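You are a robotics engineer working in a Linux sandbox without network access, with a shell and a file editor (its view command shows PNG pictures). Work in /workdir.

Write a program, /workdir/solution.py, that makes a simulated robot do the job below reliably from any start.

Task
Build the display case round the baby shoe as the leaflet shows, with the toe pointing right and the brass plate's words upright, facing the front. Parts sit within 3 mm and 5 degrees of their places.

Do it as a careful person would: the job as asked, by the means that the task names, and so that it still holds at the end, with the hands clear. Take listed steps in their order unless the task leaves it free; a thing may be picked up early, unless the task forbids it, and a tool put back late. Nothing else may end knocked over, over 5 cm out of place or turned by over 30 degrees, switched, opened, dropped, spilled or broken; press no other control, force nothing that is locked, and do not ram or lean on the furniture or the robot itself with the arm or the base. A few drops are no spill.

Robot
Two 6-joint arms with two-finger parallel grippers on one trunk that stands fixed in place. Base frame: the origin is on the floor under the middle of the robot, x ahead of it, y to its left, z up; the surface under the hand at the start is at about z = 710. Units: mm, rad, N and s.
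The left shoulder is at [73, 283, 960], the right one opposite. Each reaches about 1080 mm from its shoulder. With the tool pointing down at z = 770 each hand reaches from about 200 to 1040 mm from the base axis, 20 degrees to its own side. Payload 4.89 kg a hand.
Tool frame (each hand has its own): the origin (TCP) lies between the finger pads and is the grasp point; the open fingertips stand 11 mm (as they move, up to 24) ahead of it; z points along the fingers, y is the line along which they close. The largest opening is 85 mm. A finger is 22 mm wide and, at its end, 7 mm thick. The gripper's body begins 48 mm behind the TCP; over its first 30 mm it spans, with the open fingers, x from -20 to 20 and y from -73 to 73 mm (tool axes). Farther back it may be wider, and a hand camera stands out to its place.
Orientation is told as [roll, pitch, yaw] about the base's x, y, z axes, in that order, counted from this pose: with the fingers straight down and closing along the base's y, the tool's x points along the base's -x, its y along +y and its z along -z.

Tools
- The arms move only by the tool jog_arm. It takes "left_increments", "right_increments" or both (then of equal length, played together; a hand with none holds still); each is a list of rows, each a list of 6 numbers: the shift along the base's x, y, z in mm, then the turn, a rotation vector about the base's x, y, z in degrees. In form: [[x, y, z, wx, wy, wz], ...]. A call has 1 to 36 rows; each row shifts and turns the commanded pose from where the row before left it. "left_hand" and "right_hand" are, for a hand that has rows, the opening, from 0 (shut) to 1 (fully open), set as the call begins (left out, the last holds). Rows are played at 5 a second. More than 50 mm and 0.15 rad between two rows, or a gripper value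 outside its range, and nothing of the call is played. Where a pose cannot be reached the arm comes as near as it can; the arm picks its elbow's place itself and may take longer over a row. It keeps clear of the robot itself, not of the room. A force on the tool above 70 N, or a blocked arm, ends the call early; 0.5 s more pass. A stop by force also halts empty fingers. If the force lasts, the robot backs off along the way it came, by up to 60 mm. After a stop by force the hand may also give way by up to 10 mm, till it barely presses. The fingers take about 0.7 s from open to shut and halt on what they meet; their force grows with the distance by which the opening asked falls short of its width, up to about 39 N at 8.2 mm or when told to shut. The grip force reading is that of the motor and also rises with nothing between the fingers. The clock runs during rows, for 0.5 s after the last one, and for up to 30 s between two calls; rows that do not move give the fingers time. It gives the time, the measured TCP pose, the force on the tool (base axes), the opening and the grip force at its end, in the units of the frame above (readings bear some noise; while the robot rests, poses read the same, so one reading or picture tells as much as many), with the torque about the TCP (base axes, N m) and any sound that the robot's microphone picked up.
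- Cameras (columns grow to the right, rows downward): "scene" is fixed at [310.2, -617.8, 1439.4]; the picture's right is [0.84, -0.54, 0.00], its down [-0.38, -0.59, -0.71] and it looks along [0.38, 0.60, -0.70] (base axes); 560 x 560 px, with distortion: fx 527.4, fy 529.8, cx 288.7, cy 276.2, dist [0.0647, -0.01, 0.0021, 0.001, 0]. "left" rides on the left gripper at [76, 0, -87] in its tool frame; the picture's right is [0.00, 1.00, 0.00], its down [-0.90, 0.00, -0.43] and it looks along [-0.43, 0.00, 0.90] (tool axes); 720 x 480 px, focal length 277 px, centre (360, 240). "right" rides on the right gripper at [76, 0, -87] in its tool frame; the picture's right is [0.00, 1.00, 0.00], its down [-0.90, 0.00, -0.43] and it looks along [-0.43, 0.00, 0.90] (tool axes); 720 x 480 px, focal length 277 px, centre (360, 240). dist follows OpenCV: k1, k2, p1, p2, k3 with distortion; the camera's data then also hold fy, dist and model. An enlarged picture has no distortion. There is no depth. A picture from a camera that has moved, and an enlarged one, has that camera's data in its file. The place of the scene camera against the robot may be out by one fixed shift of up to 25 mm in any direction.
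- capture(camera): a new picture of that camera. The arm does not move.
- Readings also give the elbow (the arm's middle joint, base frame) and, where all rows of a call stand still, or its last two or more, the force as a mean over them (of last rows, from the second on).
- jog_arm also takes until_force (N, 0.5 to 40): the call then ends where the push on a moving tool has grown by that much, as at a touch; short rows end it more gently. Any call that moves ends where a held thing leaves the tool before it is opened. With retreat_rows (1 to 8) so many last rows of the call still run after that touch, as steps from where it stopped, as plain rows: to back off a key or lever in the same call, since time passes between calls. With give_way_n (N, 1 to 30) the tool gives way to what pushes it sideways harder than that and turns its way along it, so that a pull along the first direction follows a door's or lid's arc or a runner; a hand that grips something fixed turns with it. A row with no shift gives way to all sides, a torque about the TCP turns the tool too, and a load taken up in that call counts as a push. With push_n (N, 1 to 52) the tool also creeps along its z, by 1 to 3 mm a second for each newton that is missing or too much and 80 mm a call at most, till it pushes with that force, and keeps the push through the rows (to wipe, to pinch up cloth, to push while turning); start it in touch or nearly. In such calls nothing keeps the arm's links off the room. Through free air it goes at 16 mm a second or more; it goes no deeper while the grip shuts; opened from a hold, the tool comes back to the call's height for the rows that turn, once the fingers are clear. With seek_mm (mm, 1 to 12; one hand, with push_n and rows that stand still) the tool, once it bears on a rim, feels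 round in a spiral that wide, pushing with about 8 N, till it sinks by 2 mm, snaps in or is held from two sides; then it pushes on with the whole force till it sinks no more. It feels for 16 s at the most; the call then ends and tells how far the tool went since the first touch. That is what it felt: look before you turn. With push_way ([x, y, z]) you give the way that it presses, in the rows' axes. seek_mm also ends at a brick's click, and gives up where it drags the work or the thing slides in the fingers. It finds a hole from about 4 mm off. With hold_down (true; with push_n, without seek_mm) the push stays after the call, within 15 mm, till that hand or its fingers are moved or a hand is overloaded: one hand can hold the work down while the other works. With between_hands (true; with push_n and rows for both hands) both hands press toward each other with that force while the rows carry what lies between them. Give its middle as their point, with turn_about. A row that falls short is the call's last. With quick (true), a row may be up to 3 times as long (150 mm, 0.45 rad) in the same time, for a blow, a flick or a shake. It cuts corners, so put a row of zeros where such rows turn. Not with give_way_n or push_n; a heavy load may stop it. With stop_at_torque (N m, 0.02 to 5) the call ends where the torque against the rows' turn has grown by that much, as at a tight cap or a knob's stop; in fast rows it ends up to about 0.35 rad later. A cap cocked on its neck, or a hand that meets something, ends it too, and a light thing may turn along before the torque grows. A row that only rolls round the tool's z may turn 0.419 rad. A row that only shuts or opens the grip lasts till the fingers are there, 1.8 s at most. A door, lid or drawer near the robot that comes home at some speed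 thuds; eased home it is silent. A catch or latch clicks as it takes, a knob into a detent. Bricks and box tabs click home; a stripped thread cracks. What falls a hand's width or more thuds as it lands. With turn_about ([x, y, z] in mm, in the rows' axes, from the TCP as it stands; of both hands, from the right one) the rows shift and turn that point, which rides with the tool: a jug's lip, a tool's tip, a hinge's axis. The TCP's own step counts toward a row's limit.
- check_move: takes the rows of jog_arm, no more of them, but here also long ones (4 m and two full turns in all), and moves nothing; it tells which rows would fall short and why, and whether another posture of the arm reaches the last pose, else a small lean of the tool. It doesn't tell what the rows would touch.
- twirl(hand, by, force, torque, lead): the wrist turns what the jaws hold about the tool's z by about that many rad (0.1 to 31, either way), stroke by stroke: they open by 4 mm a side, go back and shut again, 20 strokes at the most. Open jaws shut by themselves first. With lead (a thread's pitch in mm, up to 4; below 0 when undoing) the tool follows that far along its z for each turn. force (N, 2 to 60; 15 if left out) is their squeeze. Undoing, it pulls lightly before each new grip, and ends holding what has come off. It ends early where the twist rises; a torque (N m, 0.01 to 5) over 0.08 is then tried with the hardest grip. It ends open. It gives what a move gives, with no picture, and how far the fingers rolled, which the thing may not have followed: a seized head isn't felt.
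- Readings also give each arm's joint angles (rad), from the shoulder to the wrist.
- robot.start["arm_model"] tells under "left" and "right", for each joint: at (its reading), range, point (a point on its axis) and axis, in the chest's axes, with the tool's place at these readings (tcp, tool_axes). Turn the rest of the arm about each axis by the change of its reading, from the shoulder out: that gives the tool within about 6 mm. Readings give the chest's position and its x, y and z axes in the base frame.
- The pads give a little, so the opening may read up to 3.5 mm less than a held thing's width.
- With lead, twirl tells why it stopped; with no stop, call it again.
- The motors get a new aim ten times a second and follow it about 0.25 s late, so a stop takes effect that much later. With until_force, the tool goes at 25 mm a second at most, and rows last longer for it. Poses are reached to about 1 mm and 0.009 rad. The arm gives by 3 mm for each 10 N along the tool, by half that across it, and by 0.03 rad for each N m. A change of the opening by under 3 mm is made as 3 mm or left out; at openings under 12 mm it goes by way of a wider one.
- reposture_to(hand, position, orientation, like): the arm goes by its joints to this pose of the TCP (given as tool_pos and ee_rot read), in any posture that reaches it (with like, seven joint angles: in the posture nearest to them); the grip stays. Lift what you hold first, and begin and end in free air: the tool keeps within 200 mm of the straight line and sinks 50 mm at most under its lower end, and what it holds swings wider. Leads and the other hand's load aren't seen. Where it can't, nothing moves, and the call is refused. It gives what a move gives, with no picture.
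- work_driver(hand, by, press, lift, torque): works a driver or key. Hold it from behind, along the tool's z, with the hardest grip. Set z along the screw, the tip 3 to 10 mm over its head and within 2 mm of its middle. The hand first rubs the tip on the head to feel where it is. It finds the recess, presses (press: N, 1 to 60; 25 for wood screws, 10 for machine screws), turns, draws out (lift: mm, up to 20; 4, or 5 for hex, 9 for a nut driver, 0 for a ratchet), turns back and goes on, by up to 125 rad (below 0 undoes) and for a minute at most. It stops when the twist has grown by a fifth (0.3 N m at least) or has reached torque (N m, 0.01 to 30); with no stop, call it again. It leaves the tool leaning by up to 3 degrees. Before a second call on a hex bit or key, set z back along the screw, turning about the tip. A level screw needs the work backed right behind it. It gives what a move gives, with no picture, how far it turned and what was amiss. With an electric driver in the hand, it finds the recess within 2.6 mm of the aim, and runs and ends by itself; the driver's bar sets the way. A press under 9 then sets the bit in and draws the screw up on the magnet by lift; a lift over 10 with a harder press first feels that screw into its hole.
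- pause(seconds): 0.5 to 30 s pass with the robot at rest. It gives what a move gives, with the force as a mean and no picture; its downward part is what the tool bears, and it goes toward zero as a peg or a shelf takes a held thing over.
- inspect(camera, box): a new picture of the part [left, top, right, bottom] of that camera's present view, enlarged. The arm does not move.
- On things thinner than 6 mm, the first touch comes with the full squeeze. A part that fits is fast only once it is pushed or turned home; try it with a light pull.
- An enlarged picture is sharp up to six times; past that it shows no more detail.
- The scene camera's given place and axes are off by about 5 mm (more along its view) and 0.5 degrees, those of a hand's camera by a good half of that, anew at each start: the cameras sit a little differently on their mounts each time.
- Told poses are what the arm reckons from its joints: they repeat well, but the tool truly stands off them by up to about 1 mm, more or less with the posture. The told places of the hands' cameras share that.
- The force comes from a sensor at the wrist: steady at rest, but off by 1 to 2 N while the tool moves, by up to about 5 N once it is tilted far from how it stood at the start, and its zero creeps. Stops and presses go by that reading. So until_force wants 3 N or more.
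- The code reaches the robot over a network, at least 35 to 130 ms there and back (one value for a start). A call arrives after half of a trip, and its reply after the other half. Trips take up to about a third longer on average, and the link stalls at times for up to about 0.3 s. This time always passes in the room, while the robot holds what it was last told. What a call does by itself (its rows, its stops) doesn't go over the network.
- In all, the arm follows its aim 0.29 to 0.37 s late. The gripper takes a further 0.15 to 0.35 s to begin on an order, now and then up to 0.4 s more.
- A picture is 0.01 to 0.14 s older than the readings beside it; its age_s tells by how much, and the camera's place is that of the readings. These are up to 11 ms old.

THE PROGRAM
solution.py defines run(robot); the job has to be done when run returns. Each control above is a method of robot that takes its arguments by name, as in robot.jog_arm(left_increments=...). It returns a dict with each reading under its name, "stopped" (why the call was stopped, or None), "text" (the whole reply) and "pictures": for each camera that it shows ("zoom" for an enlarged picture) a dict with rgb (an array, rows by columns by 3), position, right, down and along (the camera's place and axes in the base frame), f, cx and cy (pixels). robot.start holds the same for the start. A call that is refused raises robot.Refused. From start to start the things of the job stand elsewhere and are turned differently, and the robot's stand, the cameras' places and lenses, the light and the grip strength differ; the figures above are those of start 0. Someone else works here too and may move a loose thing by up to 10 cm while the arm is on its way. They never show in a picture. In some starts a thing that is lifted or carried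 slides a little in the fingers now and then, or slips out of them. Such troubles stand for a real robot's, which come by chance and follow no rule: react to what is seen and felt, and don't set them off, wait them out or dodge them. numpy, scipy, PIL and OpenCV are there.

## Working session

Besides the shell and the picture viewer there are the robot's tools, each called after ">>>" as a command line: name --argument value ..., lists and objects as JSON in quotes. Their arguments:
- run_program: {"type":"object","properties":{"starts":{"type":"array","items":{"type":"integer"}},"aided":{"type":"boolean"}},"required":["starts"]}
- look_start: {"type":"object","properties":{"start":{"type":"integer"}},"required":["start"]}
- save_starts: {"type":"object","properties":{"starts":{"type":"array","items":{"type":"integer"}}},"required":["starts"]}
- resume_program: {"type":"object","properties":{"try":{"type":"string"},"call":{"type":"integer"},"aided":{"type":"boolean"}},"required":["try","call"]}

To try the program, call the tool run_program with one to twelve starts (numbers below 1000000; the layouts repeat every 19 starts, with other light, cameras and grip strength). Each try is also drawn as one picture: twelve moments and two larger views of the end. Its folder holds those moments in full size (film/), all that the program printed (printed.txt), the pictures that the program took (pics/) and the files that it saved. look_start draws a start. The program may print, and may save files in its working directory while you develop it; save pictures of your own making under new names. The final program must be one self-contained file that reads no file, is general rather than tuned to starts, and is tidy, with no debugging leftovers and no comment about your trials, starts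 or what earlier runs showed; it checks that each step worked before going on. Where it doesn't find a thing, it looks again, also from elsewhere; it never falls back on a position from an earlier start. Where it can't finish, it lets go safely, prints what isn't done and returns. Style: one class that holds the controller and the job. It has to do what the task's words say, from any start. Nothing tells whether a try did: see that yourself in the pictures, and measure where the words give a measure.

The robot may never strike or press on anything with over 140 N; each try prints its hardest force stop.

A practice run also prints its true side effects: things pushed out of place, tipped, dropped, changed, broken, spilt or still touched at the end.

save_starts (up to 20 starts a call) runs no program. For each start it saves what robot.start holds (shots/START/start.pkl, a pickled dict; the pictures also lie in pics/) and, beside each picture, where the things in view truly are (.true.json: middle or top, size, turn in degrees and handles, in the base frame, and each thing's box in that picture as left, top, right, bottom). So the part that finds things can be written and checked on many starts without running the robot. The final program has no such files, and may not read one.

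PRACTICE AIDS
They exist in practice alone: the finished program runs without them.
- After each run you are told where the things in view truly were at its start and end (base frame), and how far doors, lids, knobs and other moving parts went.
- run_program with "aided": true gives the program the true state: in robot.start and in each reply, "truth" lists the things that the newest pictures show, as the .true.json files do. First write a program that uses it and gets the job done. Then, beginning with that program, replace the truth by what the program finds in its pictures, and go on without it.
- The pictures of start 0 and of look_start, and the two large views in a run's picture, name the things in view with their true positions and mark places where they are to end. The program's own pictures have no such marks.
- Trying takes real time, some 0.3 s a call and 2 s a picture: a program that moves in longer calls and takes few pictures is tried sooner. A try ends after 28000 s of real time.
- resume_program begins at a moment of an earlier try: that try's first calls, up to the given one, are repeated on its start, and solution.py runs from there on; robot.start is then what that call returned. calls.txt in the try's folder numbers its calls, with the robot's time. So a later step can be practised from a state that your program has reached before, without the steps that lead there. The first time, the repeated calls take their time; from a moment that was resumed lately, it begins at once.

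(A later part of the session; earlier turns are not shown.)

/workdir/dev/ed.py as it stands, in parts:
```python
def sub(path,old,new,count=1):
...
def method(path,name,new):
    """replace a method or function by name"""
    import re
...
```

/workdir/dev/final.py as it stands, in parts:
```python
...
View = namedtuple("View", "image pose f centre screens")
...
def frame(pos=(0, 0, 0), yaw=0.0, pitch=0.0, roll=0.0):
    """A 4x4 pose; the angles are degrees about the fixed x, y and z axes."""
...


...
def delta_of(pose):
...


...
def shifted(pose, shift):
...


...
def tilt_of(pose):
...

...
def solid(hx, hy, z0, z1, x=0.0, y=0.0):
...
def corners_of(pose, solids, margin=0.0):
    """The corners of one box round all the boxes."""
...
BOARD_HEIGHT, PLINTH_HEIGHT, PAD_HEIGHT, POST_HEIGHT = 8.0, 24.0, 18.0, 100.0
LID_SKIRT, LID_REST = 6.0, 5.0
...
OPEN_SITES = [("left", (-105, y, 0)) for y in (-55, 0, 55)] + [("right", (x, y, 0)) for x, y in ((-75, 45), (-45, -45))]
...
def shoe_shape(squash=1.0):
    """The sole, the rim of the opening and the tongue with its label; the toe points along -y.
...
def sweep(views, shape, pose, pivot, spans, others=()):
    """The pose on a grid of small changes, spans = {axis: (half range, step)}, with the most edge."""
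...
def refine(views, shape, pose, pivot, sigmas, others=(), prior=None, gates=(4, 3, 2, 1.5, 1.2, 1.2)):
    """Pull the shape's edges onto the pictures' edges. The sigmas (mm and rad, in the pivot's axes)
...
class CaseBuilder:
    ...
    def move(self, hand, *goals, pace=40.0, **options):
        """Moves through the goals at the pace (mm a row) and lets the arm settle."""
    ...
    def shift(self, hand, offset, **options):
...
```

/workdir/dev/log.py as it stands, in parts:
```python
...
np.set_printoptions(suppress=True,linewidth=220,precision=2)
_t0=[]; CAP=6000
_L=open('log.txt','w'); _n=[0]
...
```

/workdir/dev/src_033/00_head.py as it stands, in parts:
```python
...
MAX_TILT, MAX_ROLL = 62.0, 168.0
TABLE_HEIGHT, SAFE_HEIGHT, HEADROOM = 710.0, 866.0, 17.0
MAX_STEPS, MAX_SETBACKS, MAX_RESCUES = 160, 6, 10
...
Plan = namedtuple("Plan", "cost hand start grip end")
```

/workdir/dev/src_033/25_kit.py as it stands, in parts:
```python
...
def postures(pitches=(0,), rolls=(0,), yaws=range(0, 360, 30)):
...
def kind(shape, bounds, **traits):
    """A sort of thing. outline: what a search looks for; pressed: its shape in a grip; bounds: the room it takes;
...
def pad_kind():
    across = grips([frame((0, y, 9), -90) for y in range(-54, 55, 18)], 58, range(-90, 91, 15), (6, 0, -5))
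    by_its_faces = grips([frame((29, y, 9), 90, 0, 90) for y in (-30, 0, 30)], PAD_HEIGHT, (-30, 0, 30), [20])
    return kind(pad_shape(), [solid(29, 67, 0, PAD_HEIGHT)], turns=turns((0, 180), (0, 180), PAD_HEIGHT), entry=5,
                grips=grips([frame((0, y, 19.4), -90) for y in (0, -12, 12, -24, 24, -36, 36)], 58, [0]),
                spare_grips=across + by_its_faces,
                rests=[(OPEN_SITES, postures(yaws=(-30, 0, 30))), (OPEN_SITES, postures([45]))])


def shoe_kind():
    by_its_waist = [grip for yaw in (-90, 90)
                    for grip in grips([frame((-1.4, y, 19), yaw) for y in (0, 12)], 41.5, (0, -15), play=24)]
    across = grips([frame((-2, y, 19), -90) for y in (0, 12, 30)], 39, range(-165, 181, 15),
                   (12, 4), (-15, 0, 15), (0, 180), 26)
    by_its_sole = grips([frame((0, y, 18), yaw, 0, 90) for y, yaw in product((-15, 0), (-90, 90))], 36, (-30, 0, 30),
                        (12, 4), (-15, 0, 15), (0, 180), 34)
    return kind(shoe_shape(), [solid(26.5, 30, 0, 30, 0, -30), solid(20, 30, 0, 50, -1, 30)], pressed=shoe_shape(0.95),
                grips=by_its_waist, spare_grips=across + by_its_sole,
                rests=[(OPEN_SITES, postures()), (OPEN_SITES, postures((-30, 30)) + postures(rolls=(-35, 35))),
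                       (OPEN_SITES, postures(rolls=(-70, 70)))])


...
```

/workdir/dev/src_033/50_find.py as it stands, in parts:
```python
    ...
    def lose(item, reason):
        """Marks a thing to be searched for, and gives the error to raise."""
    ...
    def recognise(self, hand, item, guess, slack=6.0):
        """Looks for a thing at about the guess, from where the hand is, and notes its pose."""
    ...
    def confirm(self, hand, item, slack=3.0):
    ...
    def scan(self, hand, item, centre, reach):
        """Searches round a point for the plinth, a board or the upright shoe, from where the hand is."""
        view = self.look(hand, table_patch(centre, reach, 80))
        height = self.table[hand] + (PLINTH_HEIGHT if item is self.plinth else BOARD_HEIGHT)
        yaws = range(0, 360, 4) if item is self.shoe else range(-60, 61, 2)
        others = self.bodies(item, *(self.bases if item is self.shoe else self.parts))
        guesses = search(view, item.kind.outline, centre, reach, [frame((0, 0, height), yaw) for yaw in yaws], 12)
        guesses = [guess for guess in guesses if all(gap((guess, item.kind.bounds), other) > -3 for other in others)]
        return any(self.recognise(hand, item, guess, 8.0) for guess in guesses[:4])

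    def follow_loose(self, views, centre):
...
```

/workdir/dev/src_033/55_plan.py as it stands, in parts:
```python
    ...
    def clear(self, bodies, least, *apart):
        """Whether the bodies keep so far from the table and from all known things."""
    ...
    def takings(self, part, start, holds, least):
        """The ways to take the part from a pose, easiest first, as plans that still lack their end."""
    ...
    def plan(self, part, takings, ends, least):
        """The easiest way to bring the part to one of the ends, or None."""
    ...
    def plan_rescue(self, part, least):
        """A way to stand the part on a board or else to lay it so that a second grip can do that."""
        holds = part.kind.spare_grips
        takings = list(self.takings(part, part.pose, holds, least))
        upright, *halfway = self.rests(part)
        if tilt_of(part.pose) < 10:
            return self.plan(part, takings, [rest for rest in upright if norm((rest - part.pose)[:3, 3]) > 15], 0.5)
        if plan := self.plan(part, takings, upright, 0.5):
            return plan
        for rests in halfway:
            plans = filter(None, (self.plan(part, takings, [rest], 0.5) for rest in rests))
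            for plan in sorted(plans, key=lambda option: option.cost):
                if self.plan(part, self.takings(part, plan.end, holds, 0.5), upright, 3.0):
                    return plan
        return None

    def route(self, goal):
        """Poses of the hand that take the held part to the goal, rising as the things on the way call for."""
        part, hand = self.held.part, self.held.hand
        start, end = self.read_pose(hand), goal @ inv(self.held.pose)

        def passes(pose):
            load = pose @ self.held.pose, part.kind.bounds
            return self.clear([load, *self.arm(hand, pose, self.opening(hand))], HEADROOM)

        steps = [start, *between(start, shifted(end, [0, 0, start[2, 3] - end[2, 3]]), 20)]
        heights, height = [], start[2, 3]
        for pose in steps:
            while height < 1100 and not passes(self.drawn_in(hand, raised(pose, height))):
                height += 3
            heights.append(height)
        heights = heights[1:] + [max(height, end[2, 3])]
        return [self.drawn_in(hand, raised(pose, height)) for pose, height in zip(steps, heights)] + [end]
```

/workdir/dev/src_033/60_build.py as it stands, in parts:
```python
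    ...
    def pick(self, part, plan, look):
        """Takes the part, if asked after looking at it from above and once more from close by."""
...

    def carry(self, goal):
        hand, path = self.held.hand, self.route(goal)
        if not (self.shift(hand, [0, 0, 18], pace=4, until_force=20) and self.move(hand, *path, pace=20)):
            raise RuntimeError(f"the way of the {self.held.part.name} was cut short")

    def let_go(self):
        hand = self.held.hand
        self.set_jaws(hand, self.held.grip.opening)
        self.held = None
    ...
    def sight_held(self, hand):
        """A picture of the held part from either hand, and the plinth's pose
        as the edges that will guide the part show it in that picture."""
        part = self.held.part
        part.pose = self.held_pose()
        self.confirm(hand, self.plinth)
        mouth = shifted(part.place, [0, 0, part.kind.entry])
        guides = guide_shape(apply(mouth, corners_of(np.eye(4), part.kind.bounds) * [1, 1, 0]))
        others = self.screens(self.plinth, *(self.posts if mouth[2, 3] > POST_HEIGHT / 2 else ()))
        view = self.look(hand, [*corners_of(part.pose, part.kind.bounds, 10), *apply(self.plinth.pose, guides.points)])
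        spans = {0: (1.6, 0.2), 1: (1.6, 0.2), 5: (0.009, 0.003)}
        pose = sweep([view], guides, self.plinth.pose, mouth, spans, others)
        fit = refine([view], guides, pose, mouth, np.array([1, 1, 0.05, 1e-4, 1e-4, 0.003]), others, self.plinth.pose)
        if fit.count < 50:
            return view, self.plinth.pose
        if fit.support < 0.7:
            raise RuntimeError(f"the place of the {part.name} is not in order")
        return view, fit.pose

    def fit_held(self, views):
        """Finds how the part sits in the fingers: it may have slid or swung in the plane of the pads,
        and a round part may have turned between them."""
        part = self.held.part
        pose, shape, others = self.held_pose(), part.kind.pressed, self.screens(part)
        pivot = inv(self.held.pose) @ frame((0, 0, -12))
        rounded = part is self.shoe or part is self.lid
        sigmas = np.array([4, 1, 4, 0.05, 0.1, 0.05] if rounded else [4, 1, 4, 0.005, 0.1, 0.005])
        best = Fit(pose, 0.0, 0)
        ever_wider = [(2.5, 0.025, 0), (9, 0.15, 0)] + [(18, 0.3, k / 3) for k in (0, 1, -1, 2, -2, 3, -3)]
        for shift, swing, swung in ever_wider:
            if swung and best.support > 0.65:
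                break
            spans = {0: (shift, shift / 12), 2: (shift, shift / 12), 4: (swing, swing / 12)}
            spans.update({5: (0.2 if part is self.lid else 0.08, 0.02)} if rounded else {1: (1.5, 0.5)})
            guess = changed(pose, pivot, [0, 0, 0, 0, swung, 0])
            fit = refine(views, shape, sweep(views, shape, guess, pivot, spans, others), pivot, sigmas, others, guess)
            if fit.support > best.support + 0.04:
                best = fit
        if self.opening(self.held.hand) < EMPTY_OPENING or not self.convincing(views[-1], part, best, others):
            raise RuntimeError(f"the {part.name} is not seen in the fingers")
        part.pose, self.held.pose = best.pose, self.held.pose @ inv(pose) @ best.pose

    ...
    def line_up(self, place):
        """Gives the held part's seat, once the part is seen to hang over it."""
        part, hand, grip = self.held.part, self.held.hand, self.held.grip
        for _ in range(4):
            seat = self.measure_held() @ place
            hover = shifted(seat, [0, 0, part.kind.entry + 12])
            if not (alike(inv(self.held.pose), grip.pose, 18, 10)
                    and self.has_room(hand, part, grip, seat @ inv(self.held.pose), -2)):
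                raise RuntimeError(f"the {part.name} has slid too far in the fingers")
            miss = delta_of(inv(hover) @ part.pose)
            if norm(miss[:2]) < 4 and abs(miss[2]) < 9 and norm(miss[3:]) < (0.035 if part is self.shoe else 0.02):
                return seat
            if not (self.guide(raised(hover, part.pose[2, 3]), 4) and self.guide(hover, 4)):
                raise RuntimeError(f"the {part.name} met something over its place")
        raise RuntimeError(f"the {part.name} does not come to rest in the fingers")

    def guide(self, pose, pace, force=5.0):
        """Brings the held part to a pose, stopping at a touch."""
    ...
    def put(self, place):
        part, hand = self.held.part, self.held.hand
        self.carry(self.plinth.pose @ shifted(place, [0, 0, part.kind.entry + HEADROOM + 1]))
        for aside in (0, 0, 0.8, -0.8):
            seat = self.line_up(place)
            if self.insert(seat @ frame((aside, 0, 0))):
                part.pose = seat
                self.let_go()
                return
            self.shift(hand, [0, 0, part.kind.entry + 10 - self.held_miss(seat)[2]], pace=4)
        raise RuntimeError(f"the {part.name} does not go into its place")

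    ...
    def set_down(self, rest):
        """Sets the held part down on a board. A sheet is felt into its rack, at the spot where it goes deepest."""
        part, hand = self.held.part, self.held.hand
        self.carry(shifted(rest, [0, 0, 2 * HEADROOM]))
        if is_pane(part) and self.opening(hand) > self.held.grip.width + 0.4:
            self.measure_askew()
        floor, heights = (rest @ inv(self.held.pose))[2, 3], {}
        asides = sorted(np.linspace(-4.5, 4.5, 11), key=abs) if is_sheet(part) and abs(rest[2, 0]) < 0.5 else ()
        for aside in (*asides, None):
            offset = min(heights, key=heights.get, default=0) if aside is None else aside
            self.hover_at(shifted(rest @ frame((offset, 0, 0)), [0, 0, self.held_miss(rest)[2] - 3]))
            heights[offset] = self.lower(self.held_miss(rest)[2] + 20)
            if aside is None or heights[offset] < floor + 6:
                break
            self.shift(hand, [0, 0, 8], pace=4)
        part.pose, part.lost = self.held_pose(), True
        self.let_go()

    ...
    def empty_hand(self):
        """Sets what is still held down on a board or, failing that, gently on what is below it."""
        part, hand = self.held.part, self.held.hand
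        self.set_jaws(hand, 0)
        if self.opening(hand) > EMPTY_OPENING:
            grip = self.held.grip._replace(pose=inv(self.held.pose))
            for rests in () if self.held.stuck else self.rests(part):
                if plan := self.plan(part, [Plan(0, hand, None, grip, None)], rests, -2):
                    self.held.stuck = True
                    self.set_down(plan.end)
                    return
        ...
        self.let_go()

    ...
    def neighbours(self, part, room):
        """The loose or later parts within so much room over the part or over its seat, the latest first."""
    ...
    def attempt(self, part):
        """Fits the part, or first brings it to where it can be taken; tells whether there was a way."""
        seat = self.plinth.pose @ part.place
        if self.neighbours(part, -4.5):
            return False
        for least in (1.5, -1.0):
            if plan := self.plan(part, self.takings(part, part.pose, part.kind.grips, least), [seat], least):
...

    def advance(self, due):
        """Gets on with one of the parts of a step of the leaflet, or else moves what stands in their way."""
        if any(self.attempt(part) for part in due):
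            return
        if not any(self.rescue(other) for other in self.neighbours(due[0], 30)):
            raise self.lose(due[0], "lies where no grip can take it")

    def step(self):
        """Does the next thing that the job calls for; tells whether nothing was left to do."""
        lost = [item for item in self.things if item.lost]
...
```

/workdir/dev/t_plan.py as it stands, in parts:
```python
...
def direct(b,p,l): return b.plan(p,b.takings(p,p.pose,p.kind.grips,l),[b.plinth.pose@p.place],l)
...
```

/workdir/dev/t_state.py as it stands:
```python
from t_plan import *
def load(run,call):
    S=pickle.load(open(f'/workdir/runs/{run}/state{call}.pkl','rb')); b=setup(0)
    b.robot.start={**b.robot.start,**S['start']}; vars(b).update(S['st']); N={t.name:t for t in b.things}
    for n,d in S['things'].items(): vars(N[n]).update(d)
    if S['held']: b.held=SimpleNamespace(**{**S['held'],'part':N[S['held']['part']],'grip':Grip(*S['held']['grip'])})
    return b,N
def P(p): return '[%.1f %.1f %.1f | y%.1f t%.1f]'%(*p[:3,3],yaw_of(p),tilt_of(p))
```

```bash
cd /workdir/dev && cat > _e.py <<'E'
from ed import *
sub('src/00_head.py','710.0, 866.0, 17.0','710.0, 866.0, 32.0')
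sub('src/25_kit.py','''    by_its_faces = grips([frame((29, y, 9), 90, 0, 90) for y in (-30, 0, 30)], PAD_HEIGHT, (-30, 0, 30), [20])
''','''    by_its_faces = grips([frame((29, y, 9), 90, 0, 90) for y in range(-56, 57, 28)], PAD_HEIGHT, range(-60, 61, 30),
                         (20, 10), (-25, 0, 25))
''')
sub('src/25_kit.py','''    return kind(shoe_shape(), [solid(26.5, 30, 0, 30, 0, -30), solid(20, 30, 0, 50, -1, 30)], pressed=shoe_shape(0.95),
                grips=by_its_waist, spare_grips=across + by_its_sole,
''','''    bounds = [solid(18, 7, 0, 26, 0, -53), solid(26.5, 23, 0, 30, 0, -23), solid(20, 30, 0, 50, -1, 30)]
    return kind(shoe_shape(), bounds, pressed=shoe_shape(0.95), grips=by_its_waist, spare_grips=across + by_its_sole,
''')
sub('src/50_find.py','''        return any(self.recognise(hand, item, guess, 8.0) for guess in guesses[:4])
''','''        return any(self.recognise(hand, item, guess, 8.0) for guess in (item.pose, *guesses[:4]) if guess is not None)
''')
method('src/55_plan.py','rests','''
    def rests(self, part, sites, poses):
        """The free poses on the boards to set the part down in, out of so many sites and postures."""
        least, found = -LID_SKIRT if part is self.lid else 0.3, []
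        for (side, site), pose in product(sites, poses):
            corners = corners_of(pose, part.kind.bounds)
            rest = self.boards[side].pose @ shifted(pose, site - np.r_[corners.mean(0)[:2], corners[:, 2].min()])
            if (self.clear([(shifted(rest, [0, 0, 1]), part.kind.bounds)], least, part)
                    and self.clear([(rest, part.kind.bounds)], 5, part, *self.boards.values())):
                found.append(rest)
        return found
''')
sub('src/55_plan.py','upright, *halfway = self.rests(part)','upright, *halfway = (self.rests(part, *group) for group in part.kind.rests)')
sub('src/55_plan.py','''    def route(self, goal):''','''    def plan_removal(self, part):
        """A way to get the part out of a tight spot, even if it is only left on a board the way it lies."""
        rests = self.rests(part, OPEN_SITES, [turn @ part.pose for turn in postures()])
        return (self.plan_rescue(part, -3.5)
                or self.plan(part, self.takings(part, part.pose, part.kind.spare_grips, -3.5), rests, 0.5))

    def route(self, goal):''')
method('src/60_build.py','carry','''
    def carry(self, goal):
        """Takes the held part to the goal. It may have slid down in the fingers, so it comes down by touch."""
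        hand = self.held.hand
        if not (self.shift(hand, [0, 0, 18], pace=4, until_force=20) and self.move(hand, *self.route(goal), pace=20)
                and self.guide(goal, 5, 6)):
            raise RuntimeError(f"the way of the {self.held.part.name} was cut short")
''')
sub('src/55_plan.py','''"""Poses of the hand that take the held part to the goal, rising as the things on the way call for."""''','''"""Poses of the hand that take the held part over the goal, rising as the things on the way call for."""''')
sub('src/55_plan.py','in zip(steps, heights)] + [end]','in zip(steps, heights)]')
sub('src/60_build.py','part.kind.entry + HEADROOM + 1]','part.kind.entry + 20]')
sub('src/60_build.py','hover = shifted(seat, [0, 0, part.kind.entry + 12])','hover = shifted(seat, [0, 0, part.kind.entry + 14])')
sub('src/60_build.py','shifted(rest, [0, 0, 2 * HEADROOM])','shifted(rest, [0, 0, HEADROOM + 12])')
sub('src/60_build.py','''        as the edges that will guide the part show it in that picture."""''','''        as the edges that will guide the part show it in that picture. The lid hides the plinth itself."""''')
sub('src/60_build.py','''        self.confirm(hand, self.plinth)
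        mouth''','''        if part is not self.lid:
            self.confirm(hand, self.plinth)
        mouth''')
sub('src/60_build.py','if fit.count < 50:','if fit.count < (35 if part is self.lid else 50):')
method('src/60_build.py','rescue','''
    def relocate(self, part, plan):
        """Brings a part to a board by a plan; tells whether there was one to follow."""
        if plan is None or part.rescues >= MAX_RESCUES:
            return False
        part.fitted, part.rescues = False, part.rescues + 1
        self.pick(part, plan, False)
        self.set_down(plan.end)
        return True

    def rescue(self, part):
        """Brings a part from any pose to a better one; tells whether there was a way."""
        return self.relocate(part, self.plan_rescue(part, 0.5) or self.plan_rescue(part, -1.0))
''')
sub('src/60_build.py','''            for rests in () if self.held.stuck else self.rests(part):
                if plan := self.plan(part, [Plan(0, hand, None, grip, None)], rests, -2):''','''            for group in () if self.held.stuck else part.kind.rests:
                if plan := self.plan(part, [Plan(0, hand, None, grip, None)], self.rests(part, *group), -2):''')
sub('src/60_build.py','''        if self.neighbours(part, -4.5):
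            return False
''','')
method('src/60_build.py','advance','''
    def advance(self, due):
        """Gets on with a part of a step of the leaflet that lies free, or else moves what stands in the way,
        or else makes do with the room that there is."""
        if not (any(self.attempt(part) for part in due if not self.neighbours(part, -4.5))
                or any(self.rescue(other) for other in self.neighbours(due[0], 30))
                or any(self.attempt(part) or self.relocate(part, self.plan_removal(part)) for part in due)):
            raise self.lose(due[0], "lies where no grip can take it")
''')
E
python _e.py && cd .. && dev/mk.sh && cd dev && cat > _t.py <<'E'
from t_state import *
def sh(r): return 'NONE' if r is None else f'{r.hand} cost {r.cost:.1f} w{r.grip.width} skew {tilt_of(inv(r.grip.pose)@r.grip.approach):.0f} hand {P(r.start@r.grip.approach)} -> {P(r.end@r.grip.pose)} part {P(r.end)}'
b,N=load('033_start267',227); p=N['felt pad']
for l in (0.5,-1): t=time.time(); print(l,len(list(b.takings(p,p.pose,p.kind.spare_grips,l))),sh(b.plan_rescue(p,l)),time.time()-t)
t=time.time(); print(sh(b.plan_removal(p)),time.time()-t)
b,N=load('033_start251',232); p=N['baby shoe']; print(p.lost,[o.name for o in b.neighbours(p,-4.5)],sh(direct(b,p,1.5)))
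E
python _t.py
```

```text
1751 dev/final.py
0.5 46 right cost 8.4 w18.0 skew 0 hand [719.8 147.1 768.1 | y-19.6 t54.6] -> [829.6 -323.7 774.2 | y41.7 t52.2] part [824.4 -282.0 738.5 | y-26.1 t45.0] 6.308553457260132
-1 59 left cost 5.7 w58 skew 0 hand [691.1 192.2 760.6 | y13.7 t41.5] -> [707.3 434.0 752.9 | y-84.0 t14.9] part [713.6 374.1 720.0 | y6.0 t0.1] 1.7883367538452148
left cost 5.6 w58 skew 0 hand [685.2 190.2 759.0 | y24.0 t46.9] -> [706.7 439.9 750.5 | y-84.0 t29.9] part [713.6 374.1 720.0 | y6.0 t0.1] 1.1302714347839355
True ['lid'] right cost 1.7 w41.5 skew 0 hand [664.9 -225.8 747.0 | y-29.0 t0.2] -> [761.3 -40.7 780.9 | y-88.1 t0.1] part [762.7 -40.7 751.4 | y1.9 t0.1]
```

```bash
cd /workdir/dev && cat ov.py | head -20; cat > _t.py <<'E'
from t_state import *
d=pickle.load(open('/workdir/runs/033_start258/v069.pkl','rb'))
v=View(cv2.imdecode(d[0],1).astype(np.float32),*d[1:5]); name,fp,ip,others,hp=d[5:]
b,N=load('033_start258',0); sh=N[name].kind.shape; pivot=inv(hp)@frame((0,0,-12))
pose=shifted(fp,[0,0,-13])
for dz in (0,-10,-20,-30,-40):
  g=shifted(pose,[0,0,dz])
  for s,w in ((9,.15),(18,.3)):
    spans={0:(s,s/12),2:(s,s/12),4:(w,w/12),1:(1.5,.5)}
    f=refine([v],sh,sweep([v],sh,g,pivot,spans,others),pivot,np.array([4,1,4,.005,.1,.005]),others,g)
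    print(dz,s,round(f.support,2),f.count,(delta_of(inv(pose)@f.pose)*[1,1,1,57,57,57]).round(1))
E
python _t.py
```

```text
"""ov.py rundir n n n ... : overlays"""
from core import *
ITEMS={t.name:t for t in [make_plinth(),make_board('left'),make_board('right'),*make_parts()]}
def ld(run,n):
    jpg,pose,f,c,sc,name,fit,prev,others,held=pickle.load(open(f'{run}/v{int(n):03d}.pkl','rb'))
    return View(cv2.imdecode(jpg,1).astype(np.float32),pose,f,c,sc),name,fit,prev,others,held
if __name__=='__main__':
    import os
    run=sys.argv[1] if '/' in sys.argv[1] else glob.glob(f'/workdir/runs/{sys.argv[1]}')[0]; ims=[]
    for n in sys.argv[2:]:
        v,name,fit,prev,others,held=ld(run,n.rstrip('r'))
        im=draw(v,[] if n.endswith('r') else [(ITEMS[name].kind.shape,fit,others)],1,1.25); cv2.putText(im,f'{n} {name}',(5,20),0,.7,(255,255,0),2); ims.append(im)
    if len(ims)>4: ims=[cv2.resize(i,None,fx=.7,fy=.7,interpolation=cv2.INTER_AREA) for i in ims]
    show(ims,3 if len(ims)>4 else min(2,len(ims)))
0 9 0.85 211 [-0.8  0.2 -5.9  0.1  0.7 -0.1]
0 18 0.85 211 [-0.8  0.2 -5.9  0.1  0.7 -0.1]
-10 9 0.85 211 [-0.8  0.2 -5.9  0.1  0.7 -0.1]
-10 18 0.85 211 [-0.8  0.2 -5.9  0.1  0.7 -0.1]
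-20 9 0.59 214 [ -2.1   0.2 -11.5   0.1   2.3   0. ]
-20 18 0.84 210 [ 1.1  0.2 -6.3  0.1 -0.  -0.2]
-30 9 0.45 217 [  1.3   0.1 -24.    0.   -1.1   0. ]
-30 18 0.75 169 [-17.9  -0.1  -3.8  -0.1  15.8   0.2]
-40 9 0.45 203 [  4.2   0.2 -33.7   0.   -3.5   0. ]
-40 18 0.44 203 [  4.2   0.1 -33.6   0.   -3.5   0. ]
```

```bash
cd /workdir && grep -n "install back right post" runs/033_start258/log.txt | head -1; awk '/> install back right post/{f=1} f{print; n++} n>22{exit}' runs/033_start258/log.txt | cut -c1-170; cd dev; python ov.py 033_start258 69 69r
```

```text
172:> install back right post c198
> install back right post c198
    c201 t=347 l d=[0. 0. 0.] at [723.3 195.9 892.4 | y-3.5 t25.0] F [0.1, -0.5, -0.4] w 32.0 left_hand=0.38 
  #67 ok  back right post s=0.94 n=244 p=0.79 [727.7 196.2 718.6 | y-2.9 t0.2] [-0.5 -0.2 -0.1 -0.1  0.1  0.3]
    c203 t=350 l d=[ -0.56   0.45 -36.56] at [722.6 196.6 856.1 | y-3.0 t25.0] F [0.1, -0.8, -0.1] w 32.0 
  #68 ok  back right post s=0.94 n=242 p=0.70 [728.0 196.2 718.6 | y-3.0 t0.3] [ 0.3 -0.   0.  -0.   0.1 -0.1]
    c205 t=352 l d=[ 0.64 -0.26 -0.22] at [722.6 196.6 856.2 | y-3.0 t25.0] F [0.1, -0.8, 0.1] w 32.0 
    c206 t=356 l d=[  0.64  -0.23 -40.32] at [723.2 196.4 815.2 | y-3.0 t25.0] F [0.2, -1.6, -0.1] w 32.0 
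    c207 t=358 l d=[0. 0. 0.] at [723.2 196.4 815.2 | y-3.0 t25.0] F [0.2, -1.5, 0.1] w 17.9 left_hand=0.00 
    c208 t=360 l d=[ 0.  0. 18.] at [723.1 196.4 833.2 | y-3.0 t25.0] F [-0.2, -1.0, -0.5] w 17.9 
> line_up c209
  #69 ok  back right post s=0.74 n=202 p=0.59 [839.1 -88.3 775.2 | y-2.9 t0.6] [ 125.5 -278.2   57.4    0.2    0.3    0.1]
  #70 ok  plinth s=0.68 n=239 p=0.74 [793.0 4.5 732.3 | y-2.9 t0.0] [ 2.1  1.5 -1.8  0.1  0.   0.1]
  guides l s=0.39 n=117 [-0.42  0.44 -0.    0.01]
! line_up: the place of the back right post is not in order
! install: the place of the back right post is not in order
!! c212 the place of the back right post is not in order
> empty_hand c212
    c213 t=368 l d=[0. 0. 0.] at [832.6 -88.1 872.3 | y-2.6 t26.5] F [3.2, -2.3, 20.0] w 17.9 left_hand=0.00 
> set_down c213
    c214 t=370 l d=[ 0.  0. 18.] at [830.9 -86.9 876.1 | y-2.8 t25.3] F [0.2, -1.0, -0.5] w 17.9 
    c216 t=376 l d=[ 1.31  0.47 -3.  ] at [648.4 -222.8 847.1 | y-27.9 t26.7] F [0.3, -1.1, 0.0] w 17.9 
    c218 t=379 l d=[-0.69 -0.63 -4.3 ] at [647.6 -223.7 846.6 | y-27.9 t26.8] F [0.4, -1.2, -0.1] w 17.9 
  hover miss [-0.11 -0.37 -0.2 ]
```

View /workdir/dev/a.png

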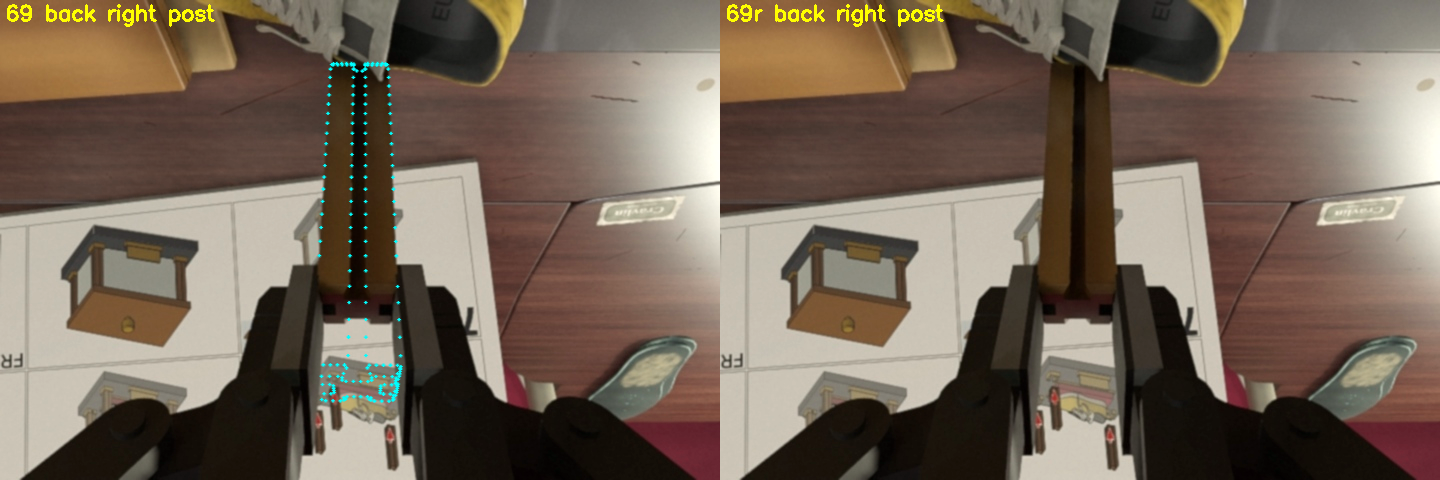

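```bash
cd /workdir/dev && cat > _e.py <<'E'
from ed import *
sub('src/60_build.py','(18, 0.3, k / 3)','(22, 0.3, k / 3)')
E
python _e.py && cd .. && sed -i 's/CAP=6000/CAP=4500/' dev/log.py && dev/mk.sh
```

```text
1751 dev/final.py
```

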